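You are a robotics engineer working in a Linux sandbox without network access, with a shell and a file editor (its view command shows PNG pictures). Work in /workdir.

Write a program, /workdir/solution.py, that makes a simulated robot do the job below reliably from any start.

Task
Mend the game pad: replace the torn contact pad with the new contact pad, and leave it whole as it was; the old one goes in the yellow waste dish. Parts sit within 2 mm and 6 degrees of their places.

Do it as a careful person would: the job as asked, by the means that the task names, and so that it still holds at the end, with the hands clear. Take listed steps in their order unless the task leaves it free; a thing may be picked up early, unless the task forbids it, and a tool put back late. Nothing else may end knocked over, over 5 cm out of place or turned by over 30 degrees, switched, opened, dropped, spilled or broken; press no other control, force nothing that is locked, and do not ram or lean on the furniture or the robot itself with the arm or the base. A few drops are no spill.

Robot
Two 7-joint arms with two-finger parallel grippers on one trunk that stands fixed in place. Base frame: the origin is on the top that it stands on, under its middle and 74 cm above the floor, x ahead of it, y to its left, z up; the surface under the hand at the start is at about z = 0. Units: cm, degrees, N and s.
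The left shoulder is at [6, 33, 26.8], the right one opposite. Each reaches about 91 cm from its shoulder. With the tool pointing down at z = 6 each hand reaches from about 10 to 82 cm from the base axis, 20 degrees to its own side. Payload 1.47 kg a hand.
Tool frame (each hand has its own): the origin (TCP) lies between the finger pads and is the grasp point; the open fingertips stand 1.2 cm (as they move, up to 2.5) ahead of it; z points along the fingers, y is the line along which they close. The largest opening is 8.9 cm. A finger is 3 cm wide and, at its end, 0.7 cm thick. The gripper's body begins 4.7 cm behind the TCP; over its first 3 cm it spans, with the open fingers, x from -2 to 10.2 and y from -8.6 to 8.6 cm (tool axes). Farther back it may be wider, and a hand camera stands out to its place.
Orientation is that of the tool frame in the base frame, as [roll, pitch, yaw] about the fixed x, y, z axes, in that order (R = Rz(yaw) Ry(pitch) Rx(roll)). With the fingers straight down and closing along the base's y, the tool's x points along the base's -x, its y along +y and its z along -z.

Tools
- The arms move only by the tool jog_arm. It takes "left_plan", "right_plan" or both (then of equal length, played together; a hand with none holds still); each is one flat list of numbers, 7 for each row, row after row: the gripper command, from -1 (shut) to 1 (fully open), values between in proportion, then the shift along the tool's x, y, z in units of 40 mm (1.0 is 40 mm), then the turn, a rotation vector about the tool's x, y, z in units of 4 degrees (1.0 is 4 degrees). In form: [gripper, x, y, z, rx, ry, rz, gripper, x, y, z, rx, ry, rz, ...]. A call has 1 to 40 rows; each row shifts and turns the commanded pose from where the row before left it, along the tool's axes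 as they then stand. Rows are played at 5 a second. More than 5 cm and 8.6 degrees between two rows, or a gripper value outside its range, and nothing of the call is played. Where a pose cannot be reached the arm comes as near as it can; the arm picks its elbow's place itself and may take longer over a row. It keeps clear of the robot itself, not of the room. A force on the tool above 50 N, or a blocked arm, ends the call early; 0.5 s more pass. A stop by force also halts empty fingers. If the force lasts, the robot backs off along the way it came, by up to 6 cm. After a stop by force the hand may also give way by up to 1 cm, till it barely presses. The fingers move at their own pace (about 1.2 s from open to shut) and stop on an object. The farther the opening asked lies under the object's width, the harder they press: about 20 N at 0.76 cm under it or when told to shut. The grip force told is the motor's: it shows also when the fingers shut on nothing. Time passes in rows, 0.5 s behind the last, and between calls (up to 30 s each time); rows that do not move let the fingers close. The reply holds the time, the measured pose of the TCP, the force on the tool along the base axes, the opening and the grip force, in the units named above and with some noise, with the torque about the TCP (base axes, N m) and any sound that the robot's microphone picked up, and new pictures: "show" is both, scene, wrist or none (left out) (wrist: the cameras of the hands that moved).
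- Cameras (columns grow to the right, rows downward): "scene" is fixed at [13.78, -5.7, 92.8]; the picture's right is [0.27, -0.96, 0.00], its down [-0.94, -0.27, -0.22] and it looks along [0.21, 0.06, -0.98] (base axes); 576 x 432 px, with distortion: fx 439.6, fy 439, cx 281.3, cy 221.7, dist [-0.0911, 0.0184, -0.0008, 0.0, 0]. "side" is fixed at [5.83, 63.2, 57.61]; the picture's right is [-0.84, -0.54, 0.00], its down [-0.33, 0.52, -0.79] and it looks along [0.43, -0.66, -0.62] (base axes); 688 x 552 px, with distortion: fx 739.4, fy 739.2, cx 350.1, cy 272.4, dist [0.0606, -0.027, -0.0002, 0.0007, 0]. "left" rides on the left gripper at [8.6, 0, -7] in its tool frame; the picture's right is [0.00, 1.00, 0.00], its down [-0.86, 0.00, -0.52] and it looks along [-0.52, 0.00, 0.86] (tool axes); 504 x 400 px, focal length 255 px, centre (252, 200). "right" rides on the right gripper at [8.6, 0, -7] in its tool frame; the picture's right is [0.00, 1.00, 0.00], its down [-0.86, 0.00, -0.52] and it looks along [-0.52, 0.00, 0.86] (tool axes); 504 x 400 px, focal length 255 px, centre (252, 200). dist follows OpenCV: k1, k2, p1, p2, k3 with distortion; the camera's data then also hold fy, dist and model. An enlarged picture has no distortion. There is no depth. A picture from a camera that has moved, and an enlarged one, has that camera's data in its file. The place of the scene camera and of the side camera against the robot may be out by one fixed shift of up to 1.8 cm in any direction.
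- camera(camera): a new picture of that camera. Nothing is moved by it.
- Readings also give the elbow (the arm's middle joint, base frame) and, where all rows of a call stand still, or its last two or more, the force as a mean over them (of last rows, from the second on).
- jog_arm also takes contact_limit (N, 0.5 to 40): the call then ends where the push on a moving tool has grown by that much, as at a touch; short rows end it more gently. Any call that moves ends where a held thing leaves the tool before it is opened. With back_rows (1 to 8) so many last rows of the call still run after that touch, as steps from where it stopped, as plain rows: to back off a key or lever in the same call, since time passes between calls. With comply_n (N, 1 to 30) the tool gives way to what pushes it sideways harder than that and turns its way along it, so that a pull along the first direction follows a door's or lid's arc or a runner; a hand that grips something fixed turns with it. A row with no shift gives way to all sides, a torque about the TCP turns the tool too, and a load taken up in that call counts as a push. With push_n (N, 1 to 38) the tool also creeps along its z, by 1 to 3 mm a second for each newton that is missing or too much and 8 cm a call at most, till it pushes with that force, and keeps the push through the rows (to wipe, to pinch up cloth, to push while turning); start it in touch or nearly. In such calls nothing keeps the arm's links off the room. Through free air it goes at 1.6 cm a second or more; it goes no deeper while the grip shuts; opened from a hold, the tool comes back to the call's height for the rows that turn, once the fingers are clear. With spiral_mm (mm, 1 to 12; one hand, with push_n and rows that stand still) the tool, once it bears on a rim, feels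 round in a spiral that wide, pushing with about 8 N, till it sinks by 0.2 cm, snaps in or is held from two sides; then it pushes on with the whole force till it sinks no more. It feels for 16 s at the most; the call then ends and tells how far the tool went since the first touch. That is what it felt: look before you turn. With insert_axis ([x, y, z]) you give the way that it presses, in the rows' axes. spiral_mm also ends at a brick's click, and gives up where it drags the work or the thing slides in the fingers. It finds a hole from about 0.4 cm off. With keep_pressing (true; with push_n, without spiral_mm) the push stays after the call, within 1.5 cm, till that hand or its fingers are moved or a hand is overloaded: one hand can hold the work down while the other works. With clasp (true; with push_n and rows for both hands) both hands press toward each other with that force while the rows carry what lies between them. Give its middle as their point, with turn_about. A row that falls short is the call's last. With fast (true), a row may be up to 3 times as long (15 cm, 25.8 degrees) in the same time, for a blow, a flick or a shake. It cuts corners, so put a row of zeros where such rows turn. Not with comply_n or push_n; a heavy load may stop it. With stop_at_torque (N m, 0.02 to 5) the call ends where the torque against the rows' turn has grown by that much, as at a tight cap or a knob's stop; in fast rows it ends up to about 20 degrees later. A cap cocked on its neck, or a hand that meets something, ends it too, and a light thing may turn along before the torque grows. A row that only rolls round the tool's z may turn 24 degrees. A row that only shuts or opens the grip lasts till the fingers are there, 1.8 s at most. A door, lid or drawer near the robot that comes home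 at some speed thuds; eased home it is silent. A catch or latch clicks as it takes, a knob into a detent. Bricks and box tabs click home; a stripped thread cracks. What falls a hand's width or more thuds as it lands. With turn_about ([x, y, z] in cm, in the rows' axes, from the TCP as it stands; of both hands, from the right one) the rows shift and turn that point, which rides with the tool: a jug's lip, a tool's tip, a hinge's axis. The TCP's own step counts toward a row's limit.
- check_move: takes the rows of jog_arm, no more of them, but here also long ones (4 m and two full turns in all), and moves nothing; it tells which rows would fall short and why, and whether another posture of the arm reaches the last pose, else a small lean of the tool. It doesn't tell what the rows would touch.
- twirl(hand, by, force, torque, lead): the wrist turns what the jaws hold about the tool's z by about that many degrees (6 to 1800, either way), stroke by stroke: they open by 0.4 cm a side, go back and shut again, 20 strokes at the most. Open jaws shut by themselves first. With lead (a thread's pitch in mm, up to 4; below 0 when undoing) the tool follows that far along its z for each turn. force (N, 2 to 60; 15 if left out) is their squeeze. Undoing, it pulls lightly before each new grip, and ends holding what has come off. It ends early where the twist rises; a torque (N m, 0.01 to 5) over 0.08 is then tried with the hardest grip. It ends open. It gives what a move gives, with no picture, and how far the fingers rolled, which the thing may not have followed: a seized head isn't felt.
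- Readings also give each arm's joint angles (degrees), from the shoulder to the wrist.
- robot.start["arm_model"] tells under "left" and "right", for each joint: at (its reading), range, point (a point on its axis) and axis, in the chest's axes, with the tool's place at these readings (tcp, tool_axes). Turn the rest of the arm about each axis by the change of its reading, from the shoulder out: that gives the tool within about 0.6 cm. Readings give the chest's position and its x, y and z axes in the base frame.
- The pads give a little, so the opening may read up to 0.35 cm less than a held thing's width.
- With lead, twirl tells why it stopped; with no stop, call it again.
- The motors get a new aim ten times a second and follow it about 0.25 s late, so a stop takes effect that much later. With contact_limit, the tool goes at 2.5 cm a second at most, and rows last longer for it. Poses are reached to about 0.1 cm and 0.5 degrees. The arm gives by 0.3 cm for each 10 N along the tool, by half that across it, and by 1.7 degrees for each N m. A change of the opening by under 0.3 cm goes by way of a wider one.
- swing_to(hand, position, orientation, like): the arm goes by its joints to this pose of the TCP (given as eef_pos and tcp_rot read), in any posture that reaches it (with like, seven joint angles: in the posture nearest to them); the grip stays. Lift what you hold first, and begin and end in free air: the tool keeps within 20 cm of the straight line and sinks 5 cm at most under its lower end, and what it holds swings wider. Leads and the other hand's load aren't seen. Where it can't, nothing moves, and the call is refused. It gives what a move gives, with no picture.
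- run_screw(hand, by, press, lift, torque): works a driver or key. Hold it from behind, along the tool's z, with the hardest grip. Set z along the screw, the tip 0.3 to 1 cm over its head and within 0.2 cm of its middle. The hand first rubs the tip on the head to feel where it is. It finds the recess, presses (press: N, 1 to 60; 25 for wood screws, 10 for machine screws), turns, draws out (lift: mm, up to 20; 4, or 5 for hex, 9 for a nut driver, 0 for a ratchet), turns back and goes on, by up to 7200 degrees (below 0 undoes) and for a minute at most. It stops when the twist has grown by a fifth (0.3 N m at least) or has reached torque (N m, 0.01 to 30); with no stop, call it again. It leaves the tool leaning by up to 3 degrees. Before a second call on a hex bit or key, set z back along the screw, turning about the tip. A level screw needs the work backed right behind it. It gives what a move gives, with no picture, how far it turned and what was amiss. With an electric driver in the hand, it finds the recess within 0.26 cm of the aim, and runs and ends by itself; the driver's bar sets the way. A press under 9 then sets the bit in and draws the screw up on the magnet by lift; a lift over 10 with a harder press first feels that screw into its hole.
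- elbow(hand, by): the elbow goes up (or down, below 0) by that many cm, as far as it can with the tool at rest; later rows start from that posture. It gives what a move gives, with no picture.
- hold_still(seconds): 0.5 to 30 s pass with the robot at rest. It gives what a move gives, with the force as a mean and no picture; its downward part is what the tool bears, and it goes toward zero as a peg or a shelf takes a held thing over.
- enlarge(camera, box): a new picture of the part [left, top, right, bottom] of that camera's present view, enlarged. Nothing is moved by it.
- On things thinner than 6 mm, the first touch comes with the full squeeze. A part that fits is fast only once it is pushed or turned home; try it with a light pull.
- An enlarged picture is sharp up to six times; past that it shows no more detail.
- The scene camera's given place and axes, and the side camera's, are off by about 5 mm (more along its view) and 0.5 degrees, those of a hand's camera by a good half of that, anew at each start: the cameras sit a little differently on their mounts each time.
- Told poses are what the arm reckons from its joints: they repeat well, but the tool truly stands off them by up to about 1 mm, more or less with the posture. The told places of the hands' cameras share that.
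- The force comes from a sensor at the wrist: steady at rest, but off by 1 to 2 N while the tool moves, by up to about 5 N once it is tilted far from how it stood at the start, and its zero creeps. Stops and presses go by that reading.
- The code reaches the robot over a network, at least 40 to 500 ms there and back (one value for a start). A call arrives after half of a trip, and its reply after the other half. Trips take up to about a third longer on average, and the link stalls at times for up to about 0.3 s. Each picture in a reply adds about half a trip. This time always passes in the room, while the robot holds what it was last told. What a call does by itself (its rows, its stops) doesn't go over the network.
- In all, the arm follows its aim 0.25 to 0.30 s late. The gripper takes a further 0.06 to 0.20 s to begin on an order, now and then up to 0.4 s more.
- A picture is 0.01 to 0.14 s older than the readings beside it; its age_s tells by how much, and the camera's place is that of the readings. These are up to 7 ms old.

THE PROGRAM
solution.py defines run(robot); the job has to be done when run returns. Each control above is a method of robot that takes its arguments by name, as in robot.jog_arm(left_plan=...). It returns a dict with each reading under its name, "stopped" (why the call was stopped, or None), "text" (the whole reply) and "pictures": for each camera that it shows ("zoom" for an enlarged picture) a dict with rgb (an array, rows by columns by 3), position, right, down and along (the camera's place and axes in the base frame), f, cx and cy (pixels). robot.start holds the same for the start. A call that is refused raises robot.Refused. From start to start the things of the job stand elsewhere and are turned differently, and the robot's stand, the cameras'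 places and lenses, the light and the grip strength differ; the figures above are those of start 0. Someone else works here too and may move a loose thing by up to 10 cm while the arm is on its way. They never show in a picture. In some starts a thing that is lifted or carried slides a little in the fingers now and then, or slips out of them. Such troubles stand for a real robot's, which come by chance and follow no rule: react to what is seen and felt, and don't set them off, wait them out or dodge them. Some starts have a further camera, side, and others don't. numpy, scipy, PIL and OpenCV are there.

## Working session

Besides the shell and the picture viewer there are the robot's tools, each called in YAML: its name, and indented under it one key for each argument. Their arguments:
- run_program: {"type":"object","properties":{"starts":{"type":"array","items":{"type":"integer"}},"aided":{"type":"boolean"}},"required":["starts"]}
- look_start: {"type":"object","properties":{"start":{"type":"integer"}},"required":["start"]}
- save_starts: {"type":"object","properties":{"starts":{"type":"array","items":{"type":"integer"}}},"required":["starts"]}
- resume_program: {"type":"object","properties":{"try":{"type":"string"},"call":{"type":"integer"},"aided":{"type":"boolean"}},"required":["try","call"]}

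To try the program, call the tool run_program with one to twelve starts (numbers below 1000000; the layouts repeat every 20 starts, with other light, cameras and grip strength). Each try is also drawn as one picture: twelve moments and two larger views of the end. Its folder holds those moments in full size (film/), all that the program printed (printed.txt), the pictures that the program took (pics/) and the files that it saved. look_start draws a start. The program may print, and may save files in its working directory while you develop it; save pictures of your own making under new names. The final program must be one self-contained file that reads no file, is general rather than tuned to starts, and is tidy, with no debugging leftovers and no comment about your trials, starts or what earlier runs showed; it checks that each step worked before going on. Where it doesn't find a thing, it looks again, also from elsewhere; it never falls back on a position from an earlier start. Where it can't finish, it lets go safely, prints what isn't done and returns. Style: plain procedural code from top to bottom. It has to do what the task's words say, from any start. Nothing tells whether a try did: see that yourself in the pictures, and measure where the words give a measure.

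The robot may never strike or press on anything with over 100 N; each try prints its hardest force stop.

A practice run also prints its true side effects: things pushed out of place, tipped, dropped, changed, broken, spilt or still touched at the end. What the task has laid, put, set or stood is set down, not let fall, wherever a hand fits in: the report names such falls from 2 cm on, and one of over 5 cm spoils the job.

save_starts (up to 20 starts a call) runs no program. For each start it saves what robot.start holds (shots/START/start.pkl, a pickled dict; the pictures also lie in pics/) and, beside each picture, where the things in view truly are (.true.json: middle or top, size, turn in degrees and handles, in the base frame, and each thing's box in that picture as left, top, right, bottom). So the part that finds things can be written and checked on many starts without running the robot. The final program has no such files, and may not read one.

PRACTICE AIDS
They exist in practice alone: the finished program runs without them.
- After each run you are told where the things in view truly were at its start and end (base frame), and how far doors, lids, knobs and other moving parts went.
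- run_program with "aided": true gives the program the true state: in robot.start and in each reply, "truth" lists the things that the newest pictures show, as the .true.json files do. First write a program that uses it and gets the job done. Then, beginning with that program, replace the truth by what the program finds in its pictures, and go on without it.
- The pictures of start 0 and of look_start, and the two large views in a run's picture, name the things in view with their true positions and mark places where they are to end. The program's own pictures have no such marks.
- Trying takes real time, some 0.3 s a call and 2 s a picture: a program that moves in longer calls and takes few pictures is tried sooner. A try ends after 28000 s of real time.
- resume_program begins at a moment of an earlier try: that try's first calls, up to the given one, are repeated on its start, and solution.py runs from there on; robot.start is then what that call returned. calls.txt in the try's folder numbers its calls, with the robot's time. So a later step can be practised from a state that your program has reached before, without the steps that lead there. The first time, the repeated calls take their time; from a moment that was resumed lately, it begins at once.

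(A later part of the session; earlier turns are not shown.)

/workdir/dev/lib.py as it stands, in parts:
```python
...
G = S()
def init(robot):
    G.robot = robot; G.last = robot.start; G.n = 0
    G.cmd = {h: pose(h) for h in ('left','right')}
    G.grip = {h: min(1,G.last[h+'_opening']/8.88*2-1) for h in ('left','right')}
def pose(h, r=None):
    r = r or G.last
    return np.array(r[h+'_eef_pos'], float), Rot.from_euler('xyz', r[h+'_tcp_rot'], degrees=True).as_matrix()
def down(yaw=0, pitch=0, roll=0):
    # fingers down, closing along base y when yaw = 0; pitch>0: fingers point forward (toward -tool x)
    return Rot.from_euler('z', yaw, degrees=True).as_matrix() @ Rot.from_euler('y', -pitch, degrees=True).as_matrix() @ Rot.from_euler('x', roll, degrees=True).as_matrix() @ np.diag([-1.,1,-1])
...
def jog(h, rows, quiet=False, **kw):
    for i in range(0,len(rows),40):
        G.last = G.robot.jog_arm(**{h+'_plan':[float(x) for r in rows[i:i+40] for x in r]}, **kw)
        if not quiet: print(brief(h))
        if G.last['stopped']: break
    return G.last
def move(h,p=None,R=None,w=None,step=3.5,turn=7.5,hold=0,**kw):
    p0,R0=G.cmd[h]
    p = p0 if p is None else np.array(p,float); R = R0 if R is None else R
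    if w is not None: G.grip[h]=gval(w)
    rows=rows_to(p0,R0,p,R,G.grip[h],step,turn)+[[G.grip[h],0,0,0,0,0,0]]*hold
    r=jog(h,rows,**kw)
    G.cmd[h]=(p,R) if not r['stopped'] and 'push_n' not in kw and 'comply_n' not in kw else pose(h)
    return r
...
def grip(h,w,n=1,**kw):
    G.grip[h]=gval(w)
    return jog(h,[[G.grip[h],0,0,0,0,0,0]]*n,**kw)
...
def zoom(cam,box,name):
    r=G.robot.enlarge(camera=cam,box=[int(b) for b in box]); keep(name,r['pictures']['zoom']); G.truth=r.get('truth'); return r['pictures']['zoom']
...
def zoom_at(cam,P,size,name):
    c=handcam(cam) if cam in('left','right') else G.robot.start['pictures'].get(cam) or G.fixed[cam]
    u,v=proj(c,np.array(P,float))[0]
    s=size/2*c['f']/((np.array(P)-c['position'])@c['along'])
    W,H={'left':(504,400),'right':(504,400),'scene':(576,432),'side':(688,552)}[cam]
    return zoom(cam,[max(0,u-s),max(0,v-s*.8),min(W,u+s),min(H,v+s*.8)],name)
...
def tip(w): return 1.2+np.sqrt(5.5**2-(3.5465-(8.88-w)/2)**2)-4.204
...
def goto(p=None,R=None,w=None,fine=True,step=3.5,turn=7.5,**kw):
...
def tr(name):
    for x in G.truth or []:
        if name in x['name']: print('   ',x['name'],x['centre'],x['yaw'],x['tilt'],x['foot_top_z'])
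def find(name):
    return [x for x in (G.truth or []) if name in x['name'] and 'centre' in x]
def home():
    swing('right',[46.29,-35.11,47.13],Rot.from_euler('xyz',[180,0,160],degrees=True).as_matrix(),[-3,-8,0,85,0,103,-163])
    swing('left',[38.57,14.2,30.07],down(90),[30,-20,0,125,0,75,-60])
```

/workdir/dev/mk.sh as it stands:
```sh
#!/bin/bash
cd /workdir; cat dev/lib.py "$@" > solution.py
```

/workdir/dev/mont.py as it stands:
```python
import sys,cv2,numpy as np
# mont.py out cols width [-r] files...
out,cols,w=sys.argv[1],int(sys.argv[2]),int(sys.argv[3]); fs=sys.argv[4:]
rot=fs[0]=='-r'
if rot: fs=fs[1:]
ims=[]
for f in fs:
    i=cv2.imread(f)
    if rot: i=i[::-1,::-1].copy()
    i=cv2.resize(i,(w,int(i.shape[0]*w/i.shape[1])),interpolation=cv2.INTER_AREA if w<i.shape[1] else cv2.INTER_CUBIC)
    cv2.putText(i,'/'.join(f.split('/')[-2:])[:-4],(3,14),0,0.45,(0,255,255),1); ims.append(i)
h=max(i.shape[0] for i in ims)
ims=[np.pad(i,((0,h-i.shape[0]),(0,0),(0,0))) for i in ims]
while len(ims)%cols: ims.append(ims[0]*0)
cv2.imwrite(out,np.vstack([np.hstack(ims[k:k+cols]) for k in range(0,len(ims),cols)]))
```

View /workdir/pics/m.png

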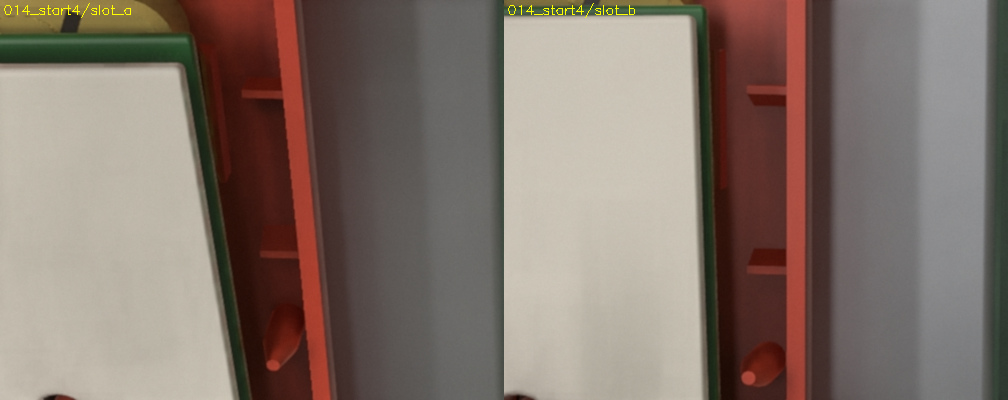

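```bash
cd /workdir; cat > dev/e14.py <<'EOF'
LOG=open('log.txt','w')
def print(*a): LOG.write(' '.join(str(x) for x in a)+'\n'); LOG.flush()
def snd(): return ''.join(l[6:] for l in G.last['text'].split('\n') if 'heard' in l)
def st(p):
    d=pose('left')[0]-p; f=G.last['left_ft_force']; r=np.degrees(Rot.from_matrix(pose('left')[1]@G.cmd['left'][1].T).as_rotvec())
    return '%.2f,%.2f,%.2f r%.1f,%.1f,%.1f F%.1f,%.1f,%.1f o%.2f%s'%(*d,*r,*f,G.last['left_opening'],snd().upper())
def mv(p,R=None,**k):
    move('left',p,R,quiet=True,**k)
    if snd(): print('      heard',snd())
def trial(n,p,R,off,yaw=0,sp=2,push=5):
    mv([*pose('left')[0][:2],p[2]+1.8],step=.5)
    mv(p+[off[0],off[1],1.8],Rot.from_euler('z',yaw,degrees=True).as_matrix()@R,step=.5)
    mv(p+[off[0],off[1],-.3],contact_limit=2.5,step=.25)
    a=st(p)
    if 'SNAP' in a: print(n,off,yaw,a); return
    t=G.last['time_s']
    jog('left',[[G.grip['left'],0,0,0,0,0,0]]*2,quiet=True,push_n=push,spiral_mm=sp); G.cmd['left']=pose('left')
    print(n,off,yaw,a,'->',st(p),'t=%.1f'%(G.last['time_s']-t),'|',G.last['stopped'],'|',[l for l in G.last['text'].split('\n') if 'spiral' in l or 'first touch' in l][:1])
def run(robot):
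    init(robot); home()
    O=np.array([27,11.])
    rng=np.random.default_rng(0)
    for step in (.15,.3,.6,1.5):
        E=[]
        for i in range(6):
            p=np.array([*(O+rng.uniform(-5,5,2)),10]); mv(p+[0,0,3],down(rng.choice([0,90]))); mv(p,step=step)
            E.append(np.r_[pose('left')[0]-p,np.degrees(Rot.from_matrix(pose('left')[1]@G.cmd['left'][1].T).as_rotvec())])
        print(step,np.round(np.mean(E,0),3),np.round(np.std(E,0),3))
    def pick(p,yaw,w,wo):
        mv([p[0],p[1],10],down(yaw),w=wo)
        mv(p+[0,0,1.6],step=1.5)
        mv(p,step=.3,contact_limit=4)
        grip('left',w-.8,quiet=True); print('grip',st(p))
    def away(q,wo,z=4):
        mv([*pose('left')[0][:2],9]); mv([*q,9]); mv([*q,z])
        mv([*q,2],contact_limit=3,step=.2); grip('left',wo,quiet=True); mv([*q,10])
    p=np.array([*(O+[.05,0]),3.2+tip(5)]); pick(p,90,5,6.5)
    for off,y in [((.17,0),0),((0,.2),0),((-.2,-.15),0),((0,0),1.5),((.1,.1),-1.5)]: trial('rear',p,down(90),off,y,3,8)
    away(O+[10,24],6.5)
    p=np.array([*O,3.85+tip(3.2)]); pick(p,90,3.2,4)
    for off in [(.25,0),(0,-.27),(-.2,.2)]: trial('cell',p,down(90),off,0,3)
    away(O+[10,8],4)
    p=np.array([*(O+[4,3.8]),2.7+tip(2.4)]); pick(p,0,2.4,3.1)
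    for off in [(.17,0),(-.2,0),(.2,.2),(0,-.3)]: trial('key',p,down(0),off,0,3,4)
    away(O+[11,2],3.1)
    p=np.array([*(O+[4,-3.8]),2.7+tip(2.4)]); pick(p,0,2.4,3.1); away(O+[11,-6],3.1)
    p=np.array([*(O+[-4.1,5.3]),2.7+tip(1.6)]); pick(p,0,1.6,2.4)
    for off in [(.3,0),(0,.3)]: trial('motor',p,down(0),off,0,3)
    away(O+[-11,-2],2.4)
    p=np.array([*(O+[-4.1,-5.3]),2.7+tip(1.6)]); pick(p,0,1.6,2.4); away(O+[-11,-8],2.4)
    p=np.array([*O,3.15+tip(3.6)]); pick(p,90,3.6,4.3)
    for off,y in [((.25,0),0),((0,-.3),0),((0,0),4)]: trial('frame',p,down(90),off,y,3,4)
    away(O+[.9,23.5],4.3,4.5)
    p=np.array([*O,2.68+tip(3.6)]); pick(p,90,3.6,4.3)
    for off,y in [((.25,0),0),((0,-.3),0),((0,0),4)]: trial('board',p,down(90),off,y,3,4)
    mv([*O,9],down(90)); q=O+[9,-26]; away(q,4.6)
    for dz,cl in ((.03,2.4),(-.05,2.4),(-.15,0)):
        mv([*q,4],w=4.3); mv([*q,2],contact_limit=2,step=.15); z=pose('left')[0][2]; mv([*q,z+dz+.06]); print('down',st(np.r_[q,0]))
        grip('left',cl,quiet=True); print('shut',st(np.r_[q,0]),G.last['left_grasp_force']); zoom('left',[106,150,398,382],'flat%.2f'%dz)
        mv([*q,z+1],step=.3); print('lift',st(np.r_[q,0]),G.last['left_grasp_force'],G.last['stopped']); zoom('left',[106,150,398,382],'flatup%.2f'%dz)
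        mv([*q,2],contact_limit=2,step=.15); grip('left',4.3,quiet=True)
    mv([*q,10])
EOF
dev/mk.sh dev/e14.py
```

```text
(no output)
```

run_program:
  starts: [4]
  aided: true

```text
start 4: the program ran to its end; ended at 477 s after 238 calls; force stops 0; side effects: none; picture: runs/015_start4/film.png
truly, at the start (base frame, cm): new contact pad middle [38.5, -4.4, 0.3], turned -9.0 degrees; game pad front shell middle [25.1, 11.0, 2.9], turned -90.0 degrees; shoulder key middle [29.1, 14.8, 3.1], turned -90.0 degrees; shoulder key middle [29.1, 7.2, 3.1], turned -90.0 degrees; game pad rear shell middle [25.1, 11.0, 3.7], turned -90.0 degrees; yellow waste dish top [23.0, -6.1, 0.4], turned -2.0 degrees; game pad leaflet middle [53.6, 11.0, 13.3], turned -90.0 degrees; parts mat middle [27.2, 34.5, 0.6], turned -90.0 degrees; waste dish middle [23.0, -6.1, 1.2], turned -2.0 degrees
truly, at the end (base frame, cm): new contact pad middle [38.5, -4.4, 0.3], turned -9.0 degrees; arrow key rubber middle [27.0, 6.6, 2.5], turned -90.0 degrees; game pad board middle [34.3, -15.2, 0.2], turned -91.0 degrees; game pad front shell middle [25.1, 11.0, 2.9], turned -90.0 degrees; inner frame middle [27.9, 34.4, 1.5], turned -87.0 degrees; rumble motor middle [16.9, 9.1, 0.8], turned -90.0 degrees; rumble motor middle [23.3, 5.9, 3.0], turned -44.0 degrees; shoulder key middle [35.8, 13.1, 0.9], turned -89.0 degrees; shoulder key middle [35.9, 5.1, 0.9], turned -90.0 degrees; pouch cell middle [37.0, 19.0, 0.4], turned -90.0 degrees; game pad rear shell middle [35.1, 35.0, 1.5], turned -91.0 degrees; torn contact pad middle [27.0, 15.4, 2.5], turned -90.0 degrees; yellow waste dish top [23.0, -6.1, 0.4], turned -2.0 degrees; waste dish middle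 [23.0, -6.1, 1.2], turned -2.0 degrees; game pad leaflet middle [53.6, 11.0, 13.3], turned -90.0 degrees
```

```bash
cd /workdir; cut -c1-330 runs/015_start4/log.txt | tail -n +3;  python dev/mont.py pics/m.png 3 400 runs/015_start4/flat*.png
```

```text
0.15 [ 0.013  0.098  0.032  0.15  -0.1    0.117] [0.016 0.037 0.016 0.112 0.141 0.122]
0.3 [-0.002  0.105  0.023  0.333 -0.083  0.133] [0.007 0.029 0.03  0.125 0.107 0.047]
0.6 [ 0.026  0.088  0.013  0.317 -0.05  -0.   ] [0.024 0.026 0.012 0.037 0.05  0.116]
1.5 [ 0.014  0.074  0.02   0.283 -0.033 -0.033] [0.029 0.033 0.028 0.037 0.047 0.047]
grip -0.07,0.08,0.01 r0.3,0.1,-0.1 F-0.5,0.1,0.1 o5.00
      heard  pop
rear (0.17, 0) 0 0.16,0.08,0.79 r0.0,0.0,0.0 F-0.4,-0.2,0.5 o5.00 -> 0.04,-0.06,0.13 r0.0,0.0,0.0 F0.4,1.0,0.8 o5.00 POP, POP, POP t=9.1 | stopped in row 2 (left hand): it sank and bears again, or is held from two sides; the commanded pose is now the measured one | ['the left tool went since the first touch: [-0.19, -0.11, -0.57
rear (0, 0.2) 0 -0.03,0.18,0.25 r0.0,0.0,0.0 F-0.9,-1.0,0.4 o5.00 -> -0.06,0.06,-0.02 r0.0,0.0,0.0 F0.0,-0.3,0.3 o5.00 SNAP t=2.2 | stopped in row 2 (left hand): it sank and bears again, or is held from two sides; the commanded pose is now the measured one | ['the left tool went since the first touch: [-0.02, -0.06, -0.1]']
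      heard  pop
rear (-0.2, -0.15) 0 -0.19,-0.19,0.45 r0.0,0.0,0.0 F0.1,0.0,0.5 o5.00 -> -0.09,0.05,0.02 r0.0,0.0,0.0 F0.0,1.6,-0.1 o5.00 SNAP t=3.8 | stopped in row 2 (left hand): it sank and bears again, or is held from two sides; the commanded pose is now the measured one | ['the left tool went since the first touch: [0.07, 0.23, -0.36]']
      heard  pop
rear (0, 0) 1.5 -0.01,-0.06,0.84 r0.0,0.0,0.0 F0.0,-0.2,0.6 o5.00 -> -0.05,0.00,-0.02 r0.0,0.0,0.0 F0.0,1.2,-0.6 o5.00 POP, SNAP t=8.0 | stopped in row 2 (left hand): it sank and bears again, or is held from two sides; the commanded pose is now the measured one | ['the left tool went since the first touch: [-0.1, 0.1, -0.73]']
      heard  pop
      heard  snap
rear (0.1, 0.1) -1.5 0.11,0.06,0.60 r0.0,0.0,0.0 F-0.2,-0.3,0.8 o5.00 SNAP
grip -0.04,0.00,0.06 r-0.2,0.1,0.1 F0.3,0.0,-0.2 o3.20 POP
cell (0.25, 0) 0 0.14,0.02,0.22 r0.0,0.0,0.0 F-1.0,-0.5,-0.3 o3.20 -> 0.01,-0.03,0.07 r0.0,0.0,0.0 F-0.2,-0.6,0.2 o3.20 SNAP t=2.5 | stopped in row 2 (left hand): it sank and bears again, or is held from two sides; the commanded pose is now the measured one | ['the left tool went since the first touch: [-0.11, 0.0, -0.09]']
      heard  pop
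cell (0, -0.27) 0 0.03,-0.28,0.62 r0.0,0.0,0.0 F-0.3,-0.1,0.6 o3.20 -> 0.01,0.00,0.06 r0.0,0.0,0.0 F0.3,-0.7,-0.2 o3.20 SNAP t=4.5 | stopped in row 2 (left hand): it sank and bears again, or is held from two sides; the commanded pose is now the measured one | ['the left tool went since the first touch: [-0.03, 0.28, -0.53]']
      heard  pop
cell (-0.2, 0.2) 0 -0.15,0.17,0.60 r0.0,0.0,0.0 F0.2,-0.8,-0.2 o3.20 -> 0.01,0.01,0.09 r0.0,0.0,0.0 F0.5,-1.5,0.4 o3.20 SNAP t=3.1 | stopped in row 2 (left hand): it sank and bears again, or is held from two sides; the commanded pose is now the measured one | ['the left tool went since the first touch: [0.1, -0.1, -0.08]']
      heard  pop
grip -0.06,-0.02,0.00 r0.0,-0.0,-0.2 F0.2,-0.3,-0.2 o2.41
key (0.17, 0) 0 0.19,-0.07,0.35 r0.0,0.0,0.0 F-0.1,-0.2,1.0 o2.41 -> 0.02,-0.04,-0.04 r0.0,0.0,0.0 F-0.9,-1.1,-0.2 o2.41 t=7.8 | stopped in row 2 (left hand): it sank and bears again, or is held from two sides; the commanded pose is now the measured one | ['the left tool went since the first touch: [-0.18, 0.01, -0.37]']
key (-0.2, 0) 0 -0.20,0.04,1.20 r0.0,0.0,0.0 F-0.2,-0.5,0.5 o2.41 -> -0.14,0.16,0.49 r0.0,0.0,0.0 F-0.1,-0.3,0.9 o2.41 POP, POP t=4.6 | stopped in row 2 (left hand): it sank and bears again, or is held from two sides; the commanded pose is now the measured one | ['the left tool went since the first touch: [0.04, 0.12, -0.7]']
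key (0.2, 0.2) 0 0.29,0.14,0.33 r0.0,0.0,0.0 F0.4,-0.1,0.5 o2.41 -> 0.50,0.52,-0.92 r0.0,0.0,0.0 F-0.2,-0.3,0.6 o2.41 t=8.3 | stopped in row 2 (left hand): it sank and bears again, or is held from two sides; the commanded pose is now the measured one | ['the left tool went since the first touch: [0.21, 0.37, -1.24]']
key (0, -0.3) 0 0.06,-0.30,0.30 r0.0,0.0,0.0 F0.3,-0.3,-0.3 o2.41 -> 0.00,-0.08,-0.06 r0.0,0.0,0.0 F-0.8,-0.1,0.7 o2.41 t=7.6 | stopped in row 2 (left hand): it sank and bears again, or is held from two sides; the commanded pose is now the measured one | ['the left tool went since the first touch: [-0.03, 0.23, -0.22]']
grip 0.01,-0.06,-0.03 r-0.2,-0.1,0.3 F-0.4,-0.6,-0.4 o2.41
grip 0.01,0.02,0.02 r0.2,-0.1,-0.2 F-0.6,-0.9,-0.2 o1.60
motor (0.3, 0) 0 0.32,0.03,0.17 r0.0,0.0,0.0 F-0.3,-0.3,-0.1 o1.60 -> 0.00,0.03,0.00 r0.0,0.0,0.0 F-0.7,-1.0,1.0 o1.60 t=5.1 | stopped in row 2 (left hand): it sank and bears again, or is held from two sides; the commanded pose is now the measured one | ['the left tool went since the first touch: [-0.32, 0.01, -0.14]']
motor (0, 0.3) 0 0.02,0.28,0.18 r0.0,0.0,0.0 F-0.1,-0.1,0.2 o1.60 -> 0.02,-0.03,-0.03 r0.0,0.0,0.0 F-0.2,-0.2,1.1 o1.60 t=4.9 | stopped in row 2 (left hand): it sank and bears again, or is held from two sides; the commanded pose is now the measured one | ['the left tool went since the first touch: [-0.05, -0.24, -0.15]']
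grip 0.09,0.05,1.29 r-0.1,-0.2,0.1 F0.4,0.8,3.8 o0.85
grip 0.00,0.10,-0.03 r0.2,-0.1,-0.1 F-0.3,-0.1,-0.4 o3.60
frame (0.25, 0) 0 0.29,0.05,0.89 r0.0,0.0,0.0 F0.1,-0.5,0.2 o3.60 -> 0.01,0.00,-0.11 r0.0,0.0,0.0 F-0.4,-0.2,0.8 o3.60 t=5.5 | stopped in row 2 (left hand): it sank and bears again, or is held from two sides; the commanded pose is now the measured one | ['the left tool went since the first touch: [-0.28, -0.05, -0.99]']
frame (0, -0.3) 0 -0.01,-0.33,0.90 r0.0,0.0,0.0 F-0.1,-0.1,0.6 o3.60 -> -0.48,-1.11,0.58 r0.0,0.0,0.0 F-0.3,-1.5,4.4 o3.60 t=10.5 | None | ['the left tool went since the first touch: [-0.48, -0.76, -0.3]']
frame (0, 0) 4 -0.02,0.07,0.50 r0.0,0.0,0.0 F1.6,-0.5,-1.3 o3.60 -> 0.01,0.07,-0.03 r0.0,0.0,0.0 F0.2,-1.0,0.6 o3.60 t=5.2 | stopped in row 2 (left hand): it sank and bears again, or is held from two sides; the commanded pose is now the measured one | ['the left tool went since the first touch: [0.03, 0.02, -0.49]']
grip -0.05,0.04,0.04 r-0.1,-0.1,0.2 F-0.1,-0.2,-0.2 o3.60
board (0.25, 0) 0 0.23,0.02,1.25 r0.0,0.0,0.0 F-0.5,0.0,-0.5 o3.60 -> -0.09,0.04,0.05 r0.0,0.0,0.0 F-0.4,-0.2,0.4 o3.60 t=5.7 | stopped in row 2 (left hand): it sank and bears again, or is held from two sides; the commanded pose is now the measured one | ['the left tool went since the first touch: [-0.31, 0.03, -1.21]']
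board (0, -0.3) 0 0.15,-0.36,1.25 r0.0,0.0,0.0 F-0.2,-0.3,-0.3 o3.60 -> 0.01,-0.03,0.06 r0.0,0.0,0.0 F-0.2,-0.2,-0.2 o3.60 t=5.7 | stopped in row 2 (left hand): it sank and bears again, or is held from two sides; the commanded pose is now the measured one | ['the left tool went since the first touch: [-0.12, 0.29, -1.2]']
board (0, 0) 4 0.10,-0.09,1.25 r0.0,0.0,0.0 F-0.2,0.0,-0.1 o3.60 -> -0.03,0.08,0.05 r0.0,0.0,0.0 F-0.4,0.3,0.6 o3.60 t=6.4 | stopped in row 2 (left hand): it sank and bears again, or is held from two sides; the commanded pose is now the measured one | ['the left tool went since the first touch: [-0.14, 0.12, -1.19]']
down 0.00,0.02,2.56 r0.0,0.0,0.0 F-0.3,-0.4,-0.7 o4.35
shut 0.06,-0.02,2.75 r0.0,0.0,0.0 F-0.1,-0.1,3.1 o2.35 0.6
lift 0.02,0.06,3.48 r-0.1,0.0,0.0 F-0.5,-0.6,-0.2 o2.35 0.1 None
down 0.02,0.11,2.61 r-0.0,-0.1,0.0 F-0.6,-0.4,-0.2 o4.25
shut 0.08,0.06,2.74 r-0.0,-0.1,0.1 F0.1,0.3,2.1 o2.35 0.6
lift -0.06,0.11,3.64 r0.0,0.0,0.0 F-0.4,0.1,-0.3 o2.35 0.0 None
down -0.04,0.01,2.61 r0.0,0.0,0.0 F-0.1,-0.2,1.3 o4.25
shut 0.04,-0.02,2.74 r-0.0,-0.2,0.0 F0.5,0.1,4.0 o0.71 27.4
lift -0.02,-0.01,3.63 r0.1,-0.1,0.1 F-0.2,-0.4,-0.6 o0.71 27.8 None
```

View /workdir/pics/m.png

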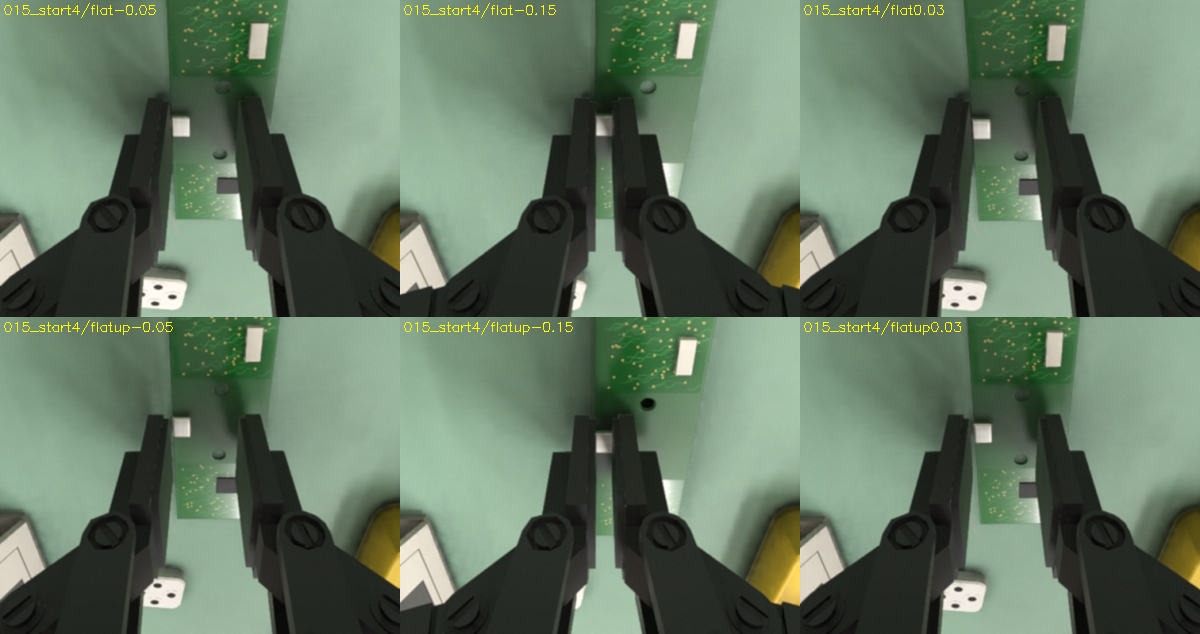

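```bash
cd /workdir; cat > dev/e15.py <<'EOF'
LOG=open('log.txt','w')
def print(*a): LOG.write(' '.join(str(x) for x in a)+'\n'); LOG.flush()
def snd(): return ''.join(l[6:] for l in G.last['text'].split('\n') if 'heard' in l)
def st(p):
    d=pose('left')[0]-p; f=G.last['left_ft_force']
    return '%.2f,%.2f,%.2f F%.1f,%.1f,%.1f o%.2f g%.1f %s'%(*d,*f,G.last['left_opening'],G.last['left_grasp_force'],snd().upper())
def mv(p,R=None,**k): goto(p,R,quiet=True,fine=False,**k)
def views(n,P,size,spec):
    for i,(yaw,pitch,dist) in enumerate(spec):
        R=down(yaw,pitch); p=np.array(P)-dist*(R@[-.517,0,.856])-R@[8.6,0,-7]
        z=max(pose('left')[0][2],p[2],10)
        mv([*pose('left')[0][:2],z],w=8.8); mv([*p[:2],z],R); mv(p)
        zoom_at('left',P,size,'%s_%d'%(n,i))
    mv([*pose('left')[0][:2],12]); mv([*P[:2],12],down(90))
def run(robot):
    init(robot); home()
    O=np.array([37,11.]); Q=np.array([44,-10.])
    def pick(p,yaw,w,wo):
        mv([*pose('left')[0][:2],10]); mv([p[0],p[1],10],down(yaw),w=wo)
        mv(p+[0,0,1.6],step=1.5)
        mv(p,step=.3,contact_limit=4)
        grip('left',w-.8,quiet=True); print('grip',st(p))
    def away(q,wo,z=4,R=None):
        mv([*pose('left')[0][:2],8.5]); mv([*q,8.5],R); mv([*q,z])
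        mv([*q,2],contact_limit=3,step=.2); p=pose('left')[0]; grip('left',wo,quiet=True); mv([*q,10]); return p
    big=[(0,-31,20),(0,15,22),(90,15,24),(180,15,22),(90,-31,20)]
    views('closed',[O[0]-1.8,O[1],2.5],22,big)
    small=[(0,-31,16),(0,25,22),(60,25,22),(90,28,22),(180,20,21),(135,0,16)]
    for n,d,tz,yaw,w,wo,c,size,q,spec in [
        ('rear',(.05,0),3.2,90,5,6.5,(-1.8,0,1),18,(11.5,23.5),big),
        ('cell',(0,0),3.85,90,3.2,4,(0,0,.4),6,(6,17),small),
        ('key',(4,3.8),2.7,0,2.4,3.1,(-1.9,0,.9),5,(13,8),small),
        ('keyR',(4,-3.8),2.7,0,2.4,3.1,None,5,(13,1),small),
        ('motor',(-4.1,5.3),2.7,0,1.6,2.4,(.9,0,.7),6,(-12,3),small),
        ('motorR',(-4.1,-5.3),2.7,0,1.6,2.4,None,6,(-12,-3),small),
        ('frame',(0,0),3.15,90,3.6,4.3,(0,0,.3),13,(-5.3,23.5),small),
        ('board',(0,0),2.68,90,3.6,4.3,(0,0,.1),13,(.9,23.5),small)]:
        pick(np.array([*(O+d),tz+tip(w)]),yaw,w,wo)
        if c is not None:
            p=away(Q,wo); views(n,[*(Q+c[:2]),c[2]],size,spec); print(n,p,find(n)[:1])
            if n=='board':
                for push in (0,4,10):
                    mv([*Q,4],down(90),w=4.2); mv([*Q,2],contact_limit=2,step=.15); print('down',st(np.r_[Q,0]))
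                    if push: jog('left',[[G.grip['left'],0,0,0,0,0,0]]*3,quiet=True,push_n=push); print('push',st(np.r_[Q,0]))
                    else: mv([*Q,tip(4.2)+.02]); print('low',st(np.r_[Q,0]))
                    grip('left',2.8,quiet=True); print('shut',st(np.r_[Q,0])); zoom('left',[106,150,398,382],'flat%d'%push)
                    mv([*Q,3.5],step=.3); print('lift',st(np.r_[Q,0]),G.last['stopped']); zoom('left',[106,150,398,382],'flatup%d'%push); tr('board')
                    if G.last['left_grasp_force']>4 and push==10: break
                    mv([*Q,2],contact_limit=2,step=.15); grip('left',4.4,quiet=True)
            else: pick(p,yaw,w,wo)
        away(O+q,wo,4.5)
    views('open',[O[0]-1.8,O[1],2.2],19,big)
    views('seat',[O[0],O[1]+4.4,2.4],8,small)
    views('mseat',[O[0]-3.5,O[1]+5.3,2.4],7,small[:3])
    views('new',[16.3,-5.3,.3],5,[(90,-31,16),(180,20,21),(135,0,16)])
    views('dish',[31.4,-6.4,1.2],16,[(0,-31,20),(90,15,22),(180,15,22)])
EOF
dev/mk.sh dev/e15.py
```

```text
(no output)
```

run_program:
  starts: [3]
  aided: true

```text
start 3: the program ran to its end; ended at 564 s after 442 calls; force stops 0; side effects: none; picture: runs/016_start3/film.png
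truly, at the start (base frame, cm): new contact pad middle [16.3, -5.3, 0.3], turned -12.0 degrees; game pad front shell middle [35.1, 11.0, 2.9], turned -90.0 degrees; shoulder key middle [39.1, 14.8, 3.1], turned -90.0 degrees; shoulder key middle [39.1, 7.2, 3.1], turned -90.0 degrees; game pad rear shell middle [35.1, 11.0, 3.7], turned -90.0 degrees; yellow waste dish top [31.4, -6.4, 0.4], turned -170.0 degrees; waste dish middle [31.4, -6.4, 1.2], turned -170.0 degrees; parts mat middle [37.2, 34.5, 0.6], turned -90.0 degrees; game pad leaflet middle [63.6, 11.0, 13.3], turned -90.0 degrees
truly, at the end (base frame, cm): new contact pad middle [16.3, -5.3, 0.3], turned -12.0 degrees; arrow key rubber middle [37.0, 6.6, 2.5], turned -90.0 degrees; game pad board middle [43.7, -10.2, 0.2], turned -90.0 degrees; game pad front shell middle [35.1, 11.0, 2.9], turned -90.0 degrees; inner frame middle [31.8, 34.5, 1.5], turned -90.0 degrees; rumble motor middle [26.0, 13.9, 0.8], turned -90.0 degrees; rumble motor middle [25.9, 7.9, 0.8], turned -90.0 degrees; shoulder key middle [48.1, 18.9, 0.9], turned -91.0 degrees; shoulder key middle [48.1, 11.9, 0.9], turned -90.0 degrees; pouch cell middle [43.0, 28.0, 2.9], turned -90.0 degrees; game pad rear shell middle [46.7, 34.5, 1.5], turned -90.0 degrees; torn contact pad middle [37.0, 15.4, 2.5], turned -90.0 degrees; yellow waste dish top [31.4, -6.4, 0.4], turned -170.0 degrees; waste dish middle [31.4, -6.4, 1.2], turned -170.0 degrees; game pad leaflet middle [63.6, 11.0, 13.3], turned -90.0 degrees; parts mat middle [37.2, 34.5, 0.6], turned -90.0 degrees
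```

```bash
cd /workdir; cut -c1-200 runs/016_start3/log.txt | tail -n +3;  python dev/mont.py pics/m.png 4 400 runs/016_start3/{key,motor}_?.png runs/016_start3/cell_[0123].png
```

```text
grip -0.02,-0.04,0.06 F-2.6,0.3,0.7 o5.00 g27.8 
rear [ 43.98 -10.05   2.9 ] [{'name': 'game pad rear shell', 'centre': [42.1, -10.0, 1.1], 'size': [15.0, 8.7, 2.1], 'yaw': -90.0, 'tilt': 0, 'foot_top_z': [0.0, 2.1]}]
grip 0.06,-0.01,0.02 F0.5,0.1,-0.5 o5.00 g27.2 
grip -0.02,0.02,-0.03 F-3.1,0.1,1.1 o3.20 g27.3 
cell [44.05 -9.99  2.7 ] [{'name': 'pouch cell', 'centre': [44.0, -10.0, 0.4], 'size': [2.6, 3.2, 0.8], 'yaw': -90.0, 'tilt': 0, 'foot_top_z': [0.0, 0.8]}]
grip 0.01,0.03,0.01 F-0.3,-0.3,0.0 o3.20 g27.5 
grip 0.07,0.04,0.00 F0.0,-0.2,-0.3 o2.39 g27.3 
key [ 43.92 -10.1    2.98] [{'name': 'shoulder key', 'centre': [42.0, -10.1, 0.9], 'size': [2.4, 2.3, 1.8], 'yaw': -90.0, 'tilt': 0, 'foot_top_z': [0.0, 1.8]}]
grip -0.04,0.04,-0.02 F0.0,-0.5,-0.9 o2.39 g26.8 
grip 0.07,0.05,0.03 F-0.2,-0.2,-0.3 o2.39 g27.1 
grip 0.00,0.02,0.00 F-0.3,0.2,-0.5 o1.60 g20.1 
motor [43.95 -9.91  2.98] [{'name': 'rumble motor', 'centre': [44.9, -10.0, 0.8], 'size': [1.6, 3.7, 1.5], 'yaw': -90.0, 'tilt': 0, 'foot_top_z': [0.0, 1.5]}]
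grip 0.01,-0.03,0.10 F-0.2,-0.6,-0.5 o1.60 g22.5 
grip 0.04,0.04,0.02 F-0.3,1.6,-0.8 o1.60 g19.6 
grip -0.01,0.00,0.02 F-0.3,-0.2,-0.7 o3.60 g27.5 
frame [ 44.11 -10.05   2.54] [{'name': 'inner frame', 'centre': [44.0, -10.0, 0.3], 'size': [10.8, 3.6, 0.7], 'yaw': -90.0, 'tilt': 0, 'foot_top_z': [0.0, 0.7]}]
grip -0.01,0.04,0.03 F0.1,-0.3,-0.5 o3.60 g22.7 
grip 0.04,0.01,0.03 F0.0,-0.3,-0.2 o3.60 g27.5 
board [44.08 -9.95  2.44] [{'name': 'game pad board', 'centre': [44.0, -10.0, 0.2], 'size': [11.0, 3.6, 0.4], 'yaw': -90.0, 'tilt': 0, 'foot_top_z': [0.0, 0.4]}]
down 0.01,0.00,2.39 F0.1,0.1,-0.7 o4.25 g0.4 
low 0.01,0.00,2.39 F0.2,0.1,-0.7 o4.25 g0.7 
shut 0.13,-0.06,2.63 F0.3,0.6,3.3 o2.84 g0.0 
lift -0.12,0.08,3.23 F0.1,0.3,-1.0 o2.84 g0.1  None
    game pad board [43.5, -9.9, 0.2] -89.0 0 [0.0, 0.4]
down 0.03,-0.02,2.51 F-0.1,-0.2,-0.3 o4.25 g0.3 
push 0.08,-0.06,2.49 F-0.9,1.1,4.2 o4.25 g0.8 
shut 0.05,-0.17,2.63 F-0.5,-0.7,6.2 o2.84 g2.7 
lift -0.07,0.21,3.01 F0.0,-0.2,-0.7 o2.75 g0.0  None
    game pad board [43.5, -10.0, 0.2] -90.0 0 [0.0, 0.4]
down 0.11,-0.02,2.52 F0.1,-0.1,-0.6 o4.25 g0.2 
push 0.07,-0.19,2.42 F-3.0,1.5,10.4 o4.36 g3.3 
shut 0.22,-0.26,2.60 F-1.6,1.2,11.5 o2.92 g4.7 
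lift 0.20,-0.21,2.63 F0.3,0.1,0.0 o2.75 g0.2  stopped in row 3 (left hand): the held thing left the tool; the commanded pose is now the measured one
    game pad board [43.7, -10.2, 0.2] -90.0 0 [0.0, 0.4]
```

View /workdir/pics/m.png

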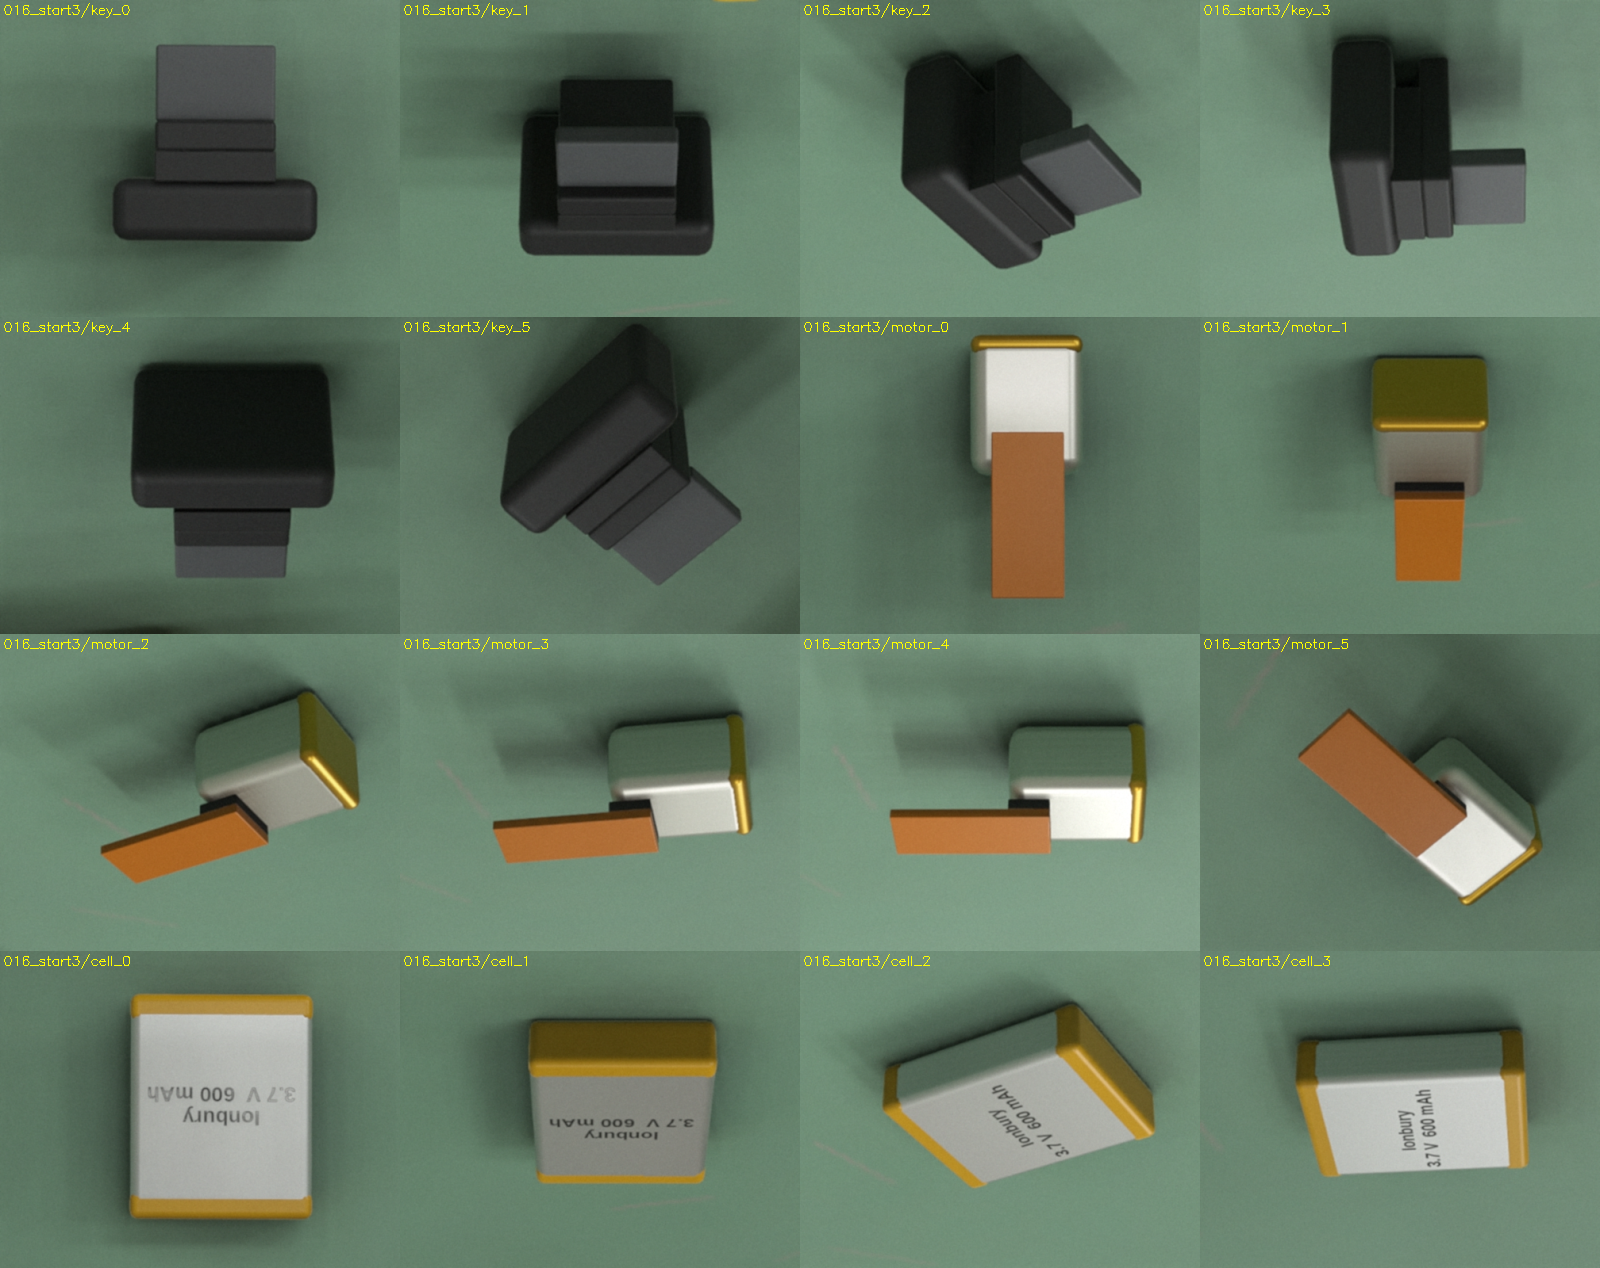

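```bash
cd /workdir; python dev/mont.py pics/m.png 4 400 runs/016_start3/frame_[0135].png runs/016_start3/board_[0135].png runs/016_start3/open_[01].png runs/016_start3/seat_[03].png runs/016_start3/mseat_0.png runs/016_start3/new_[02].png runs/016_start3/dish_1.png
```

```text
(no output)
```

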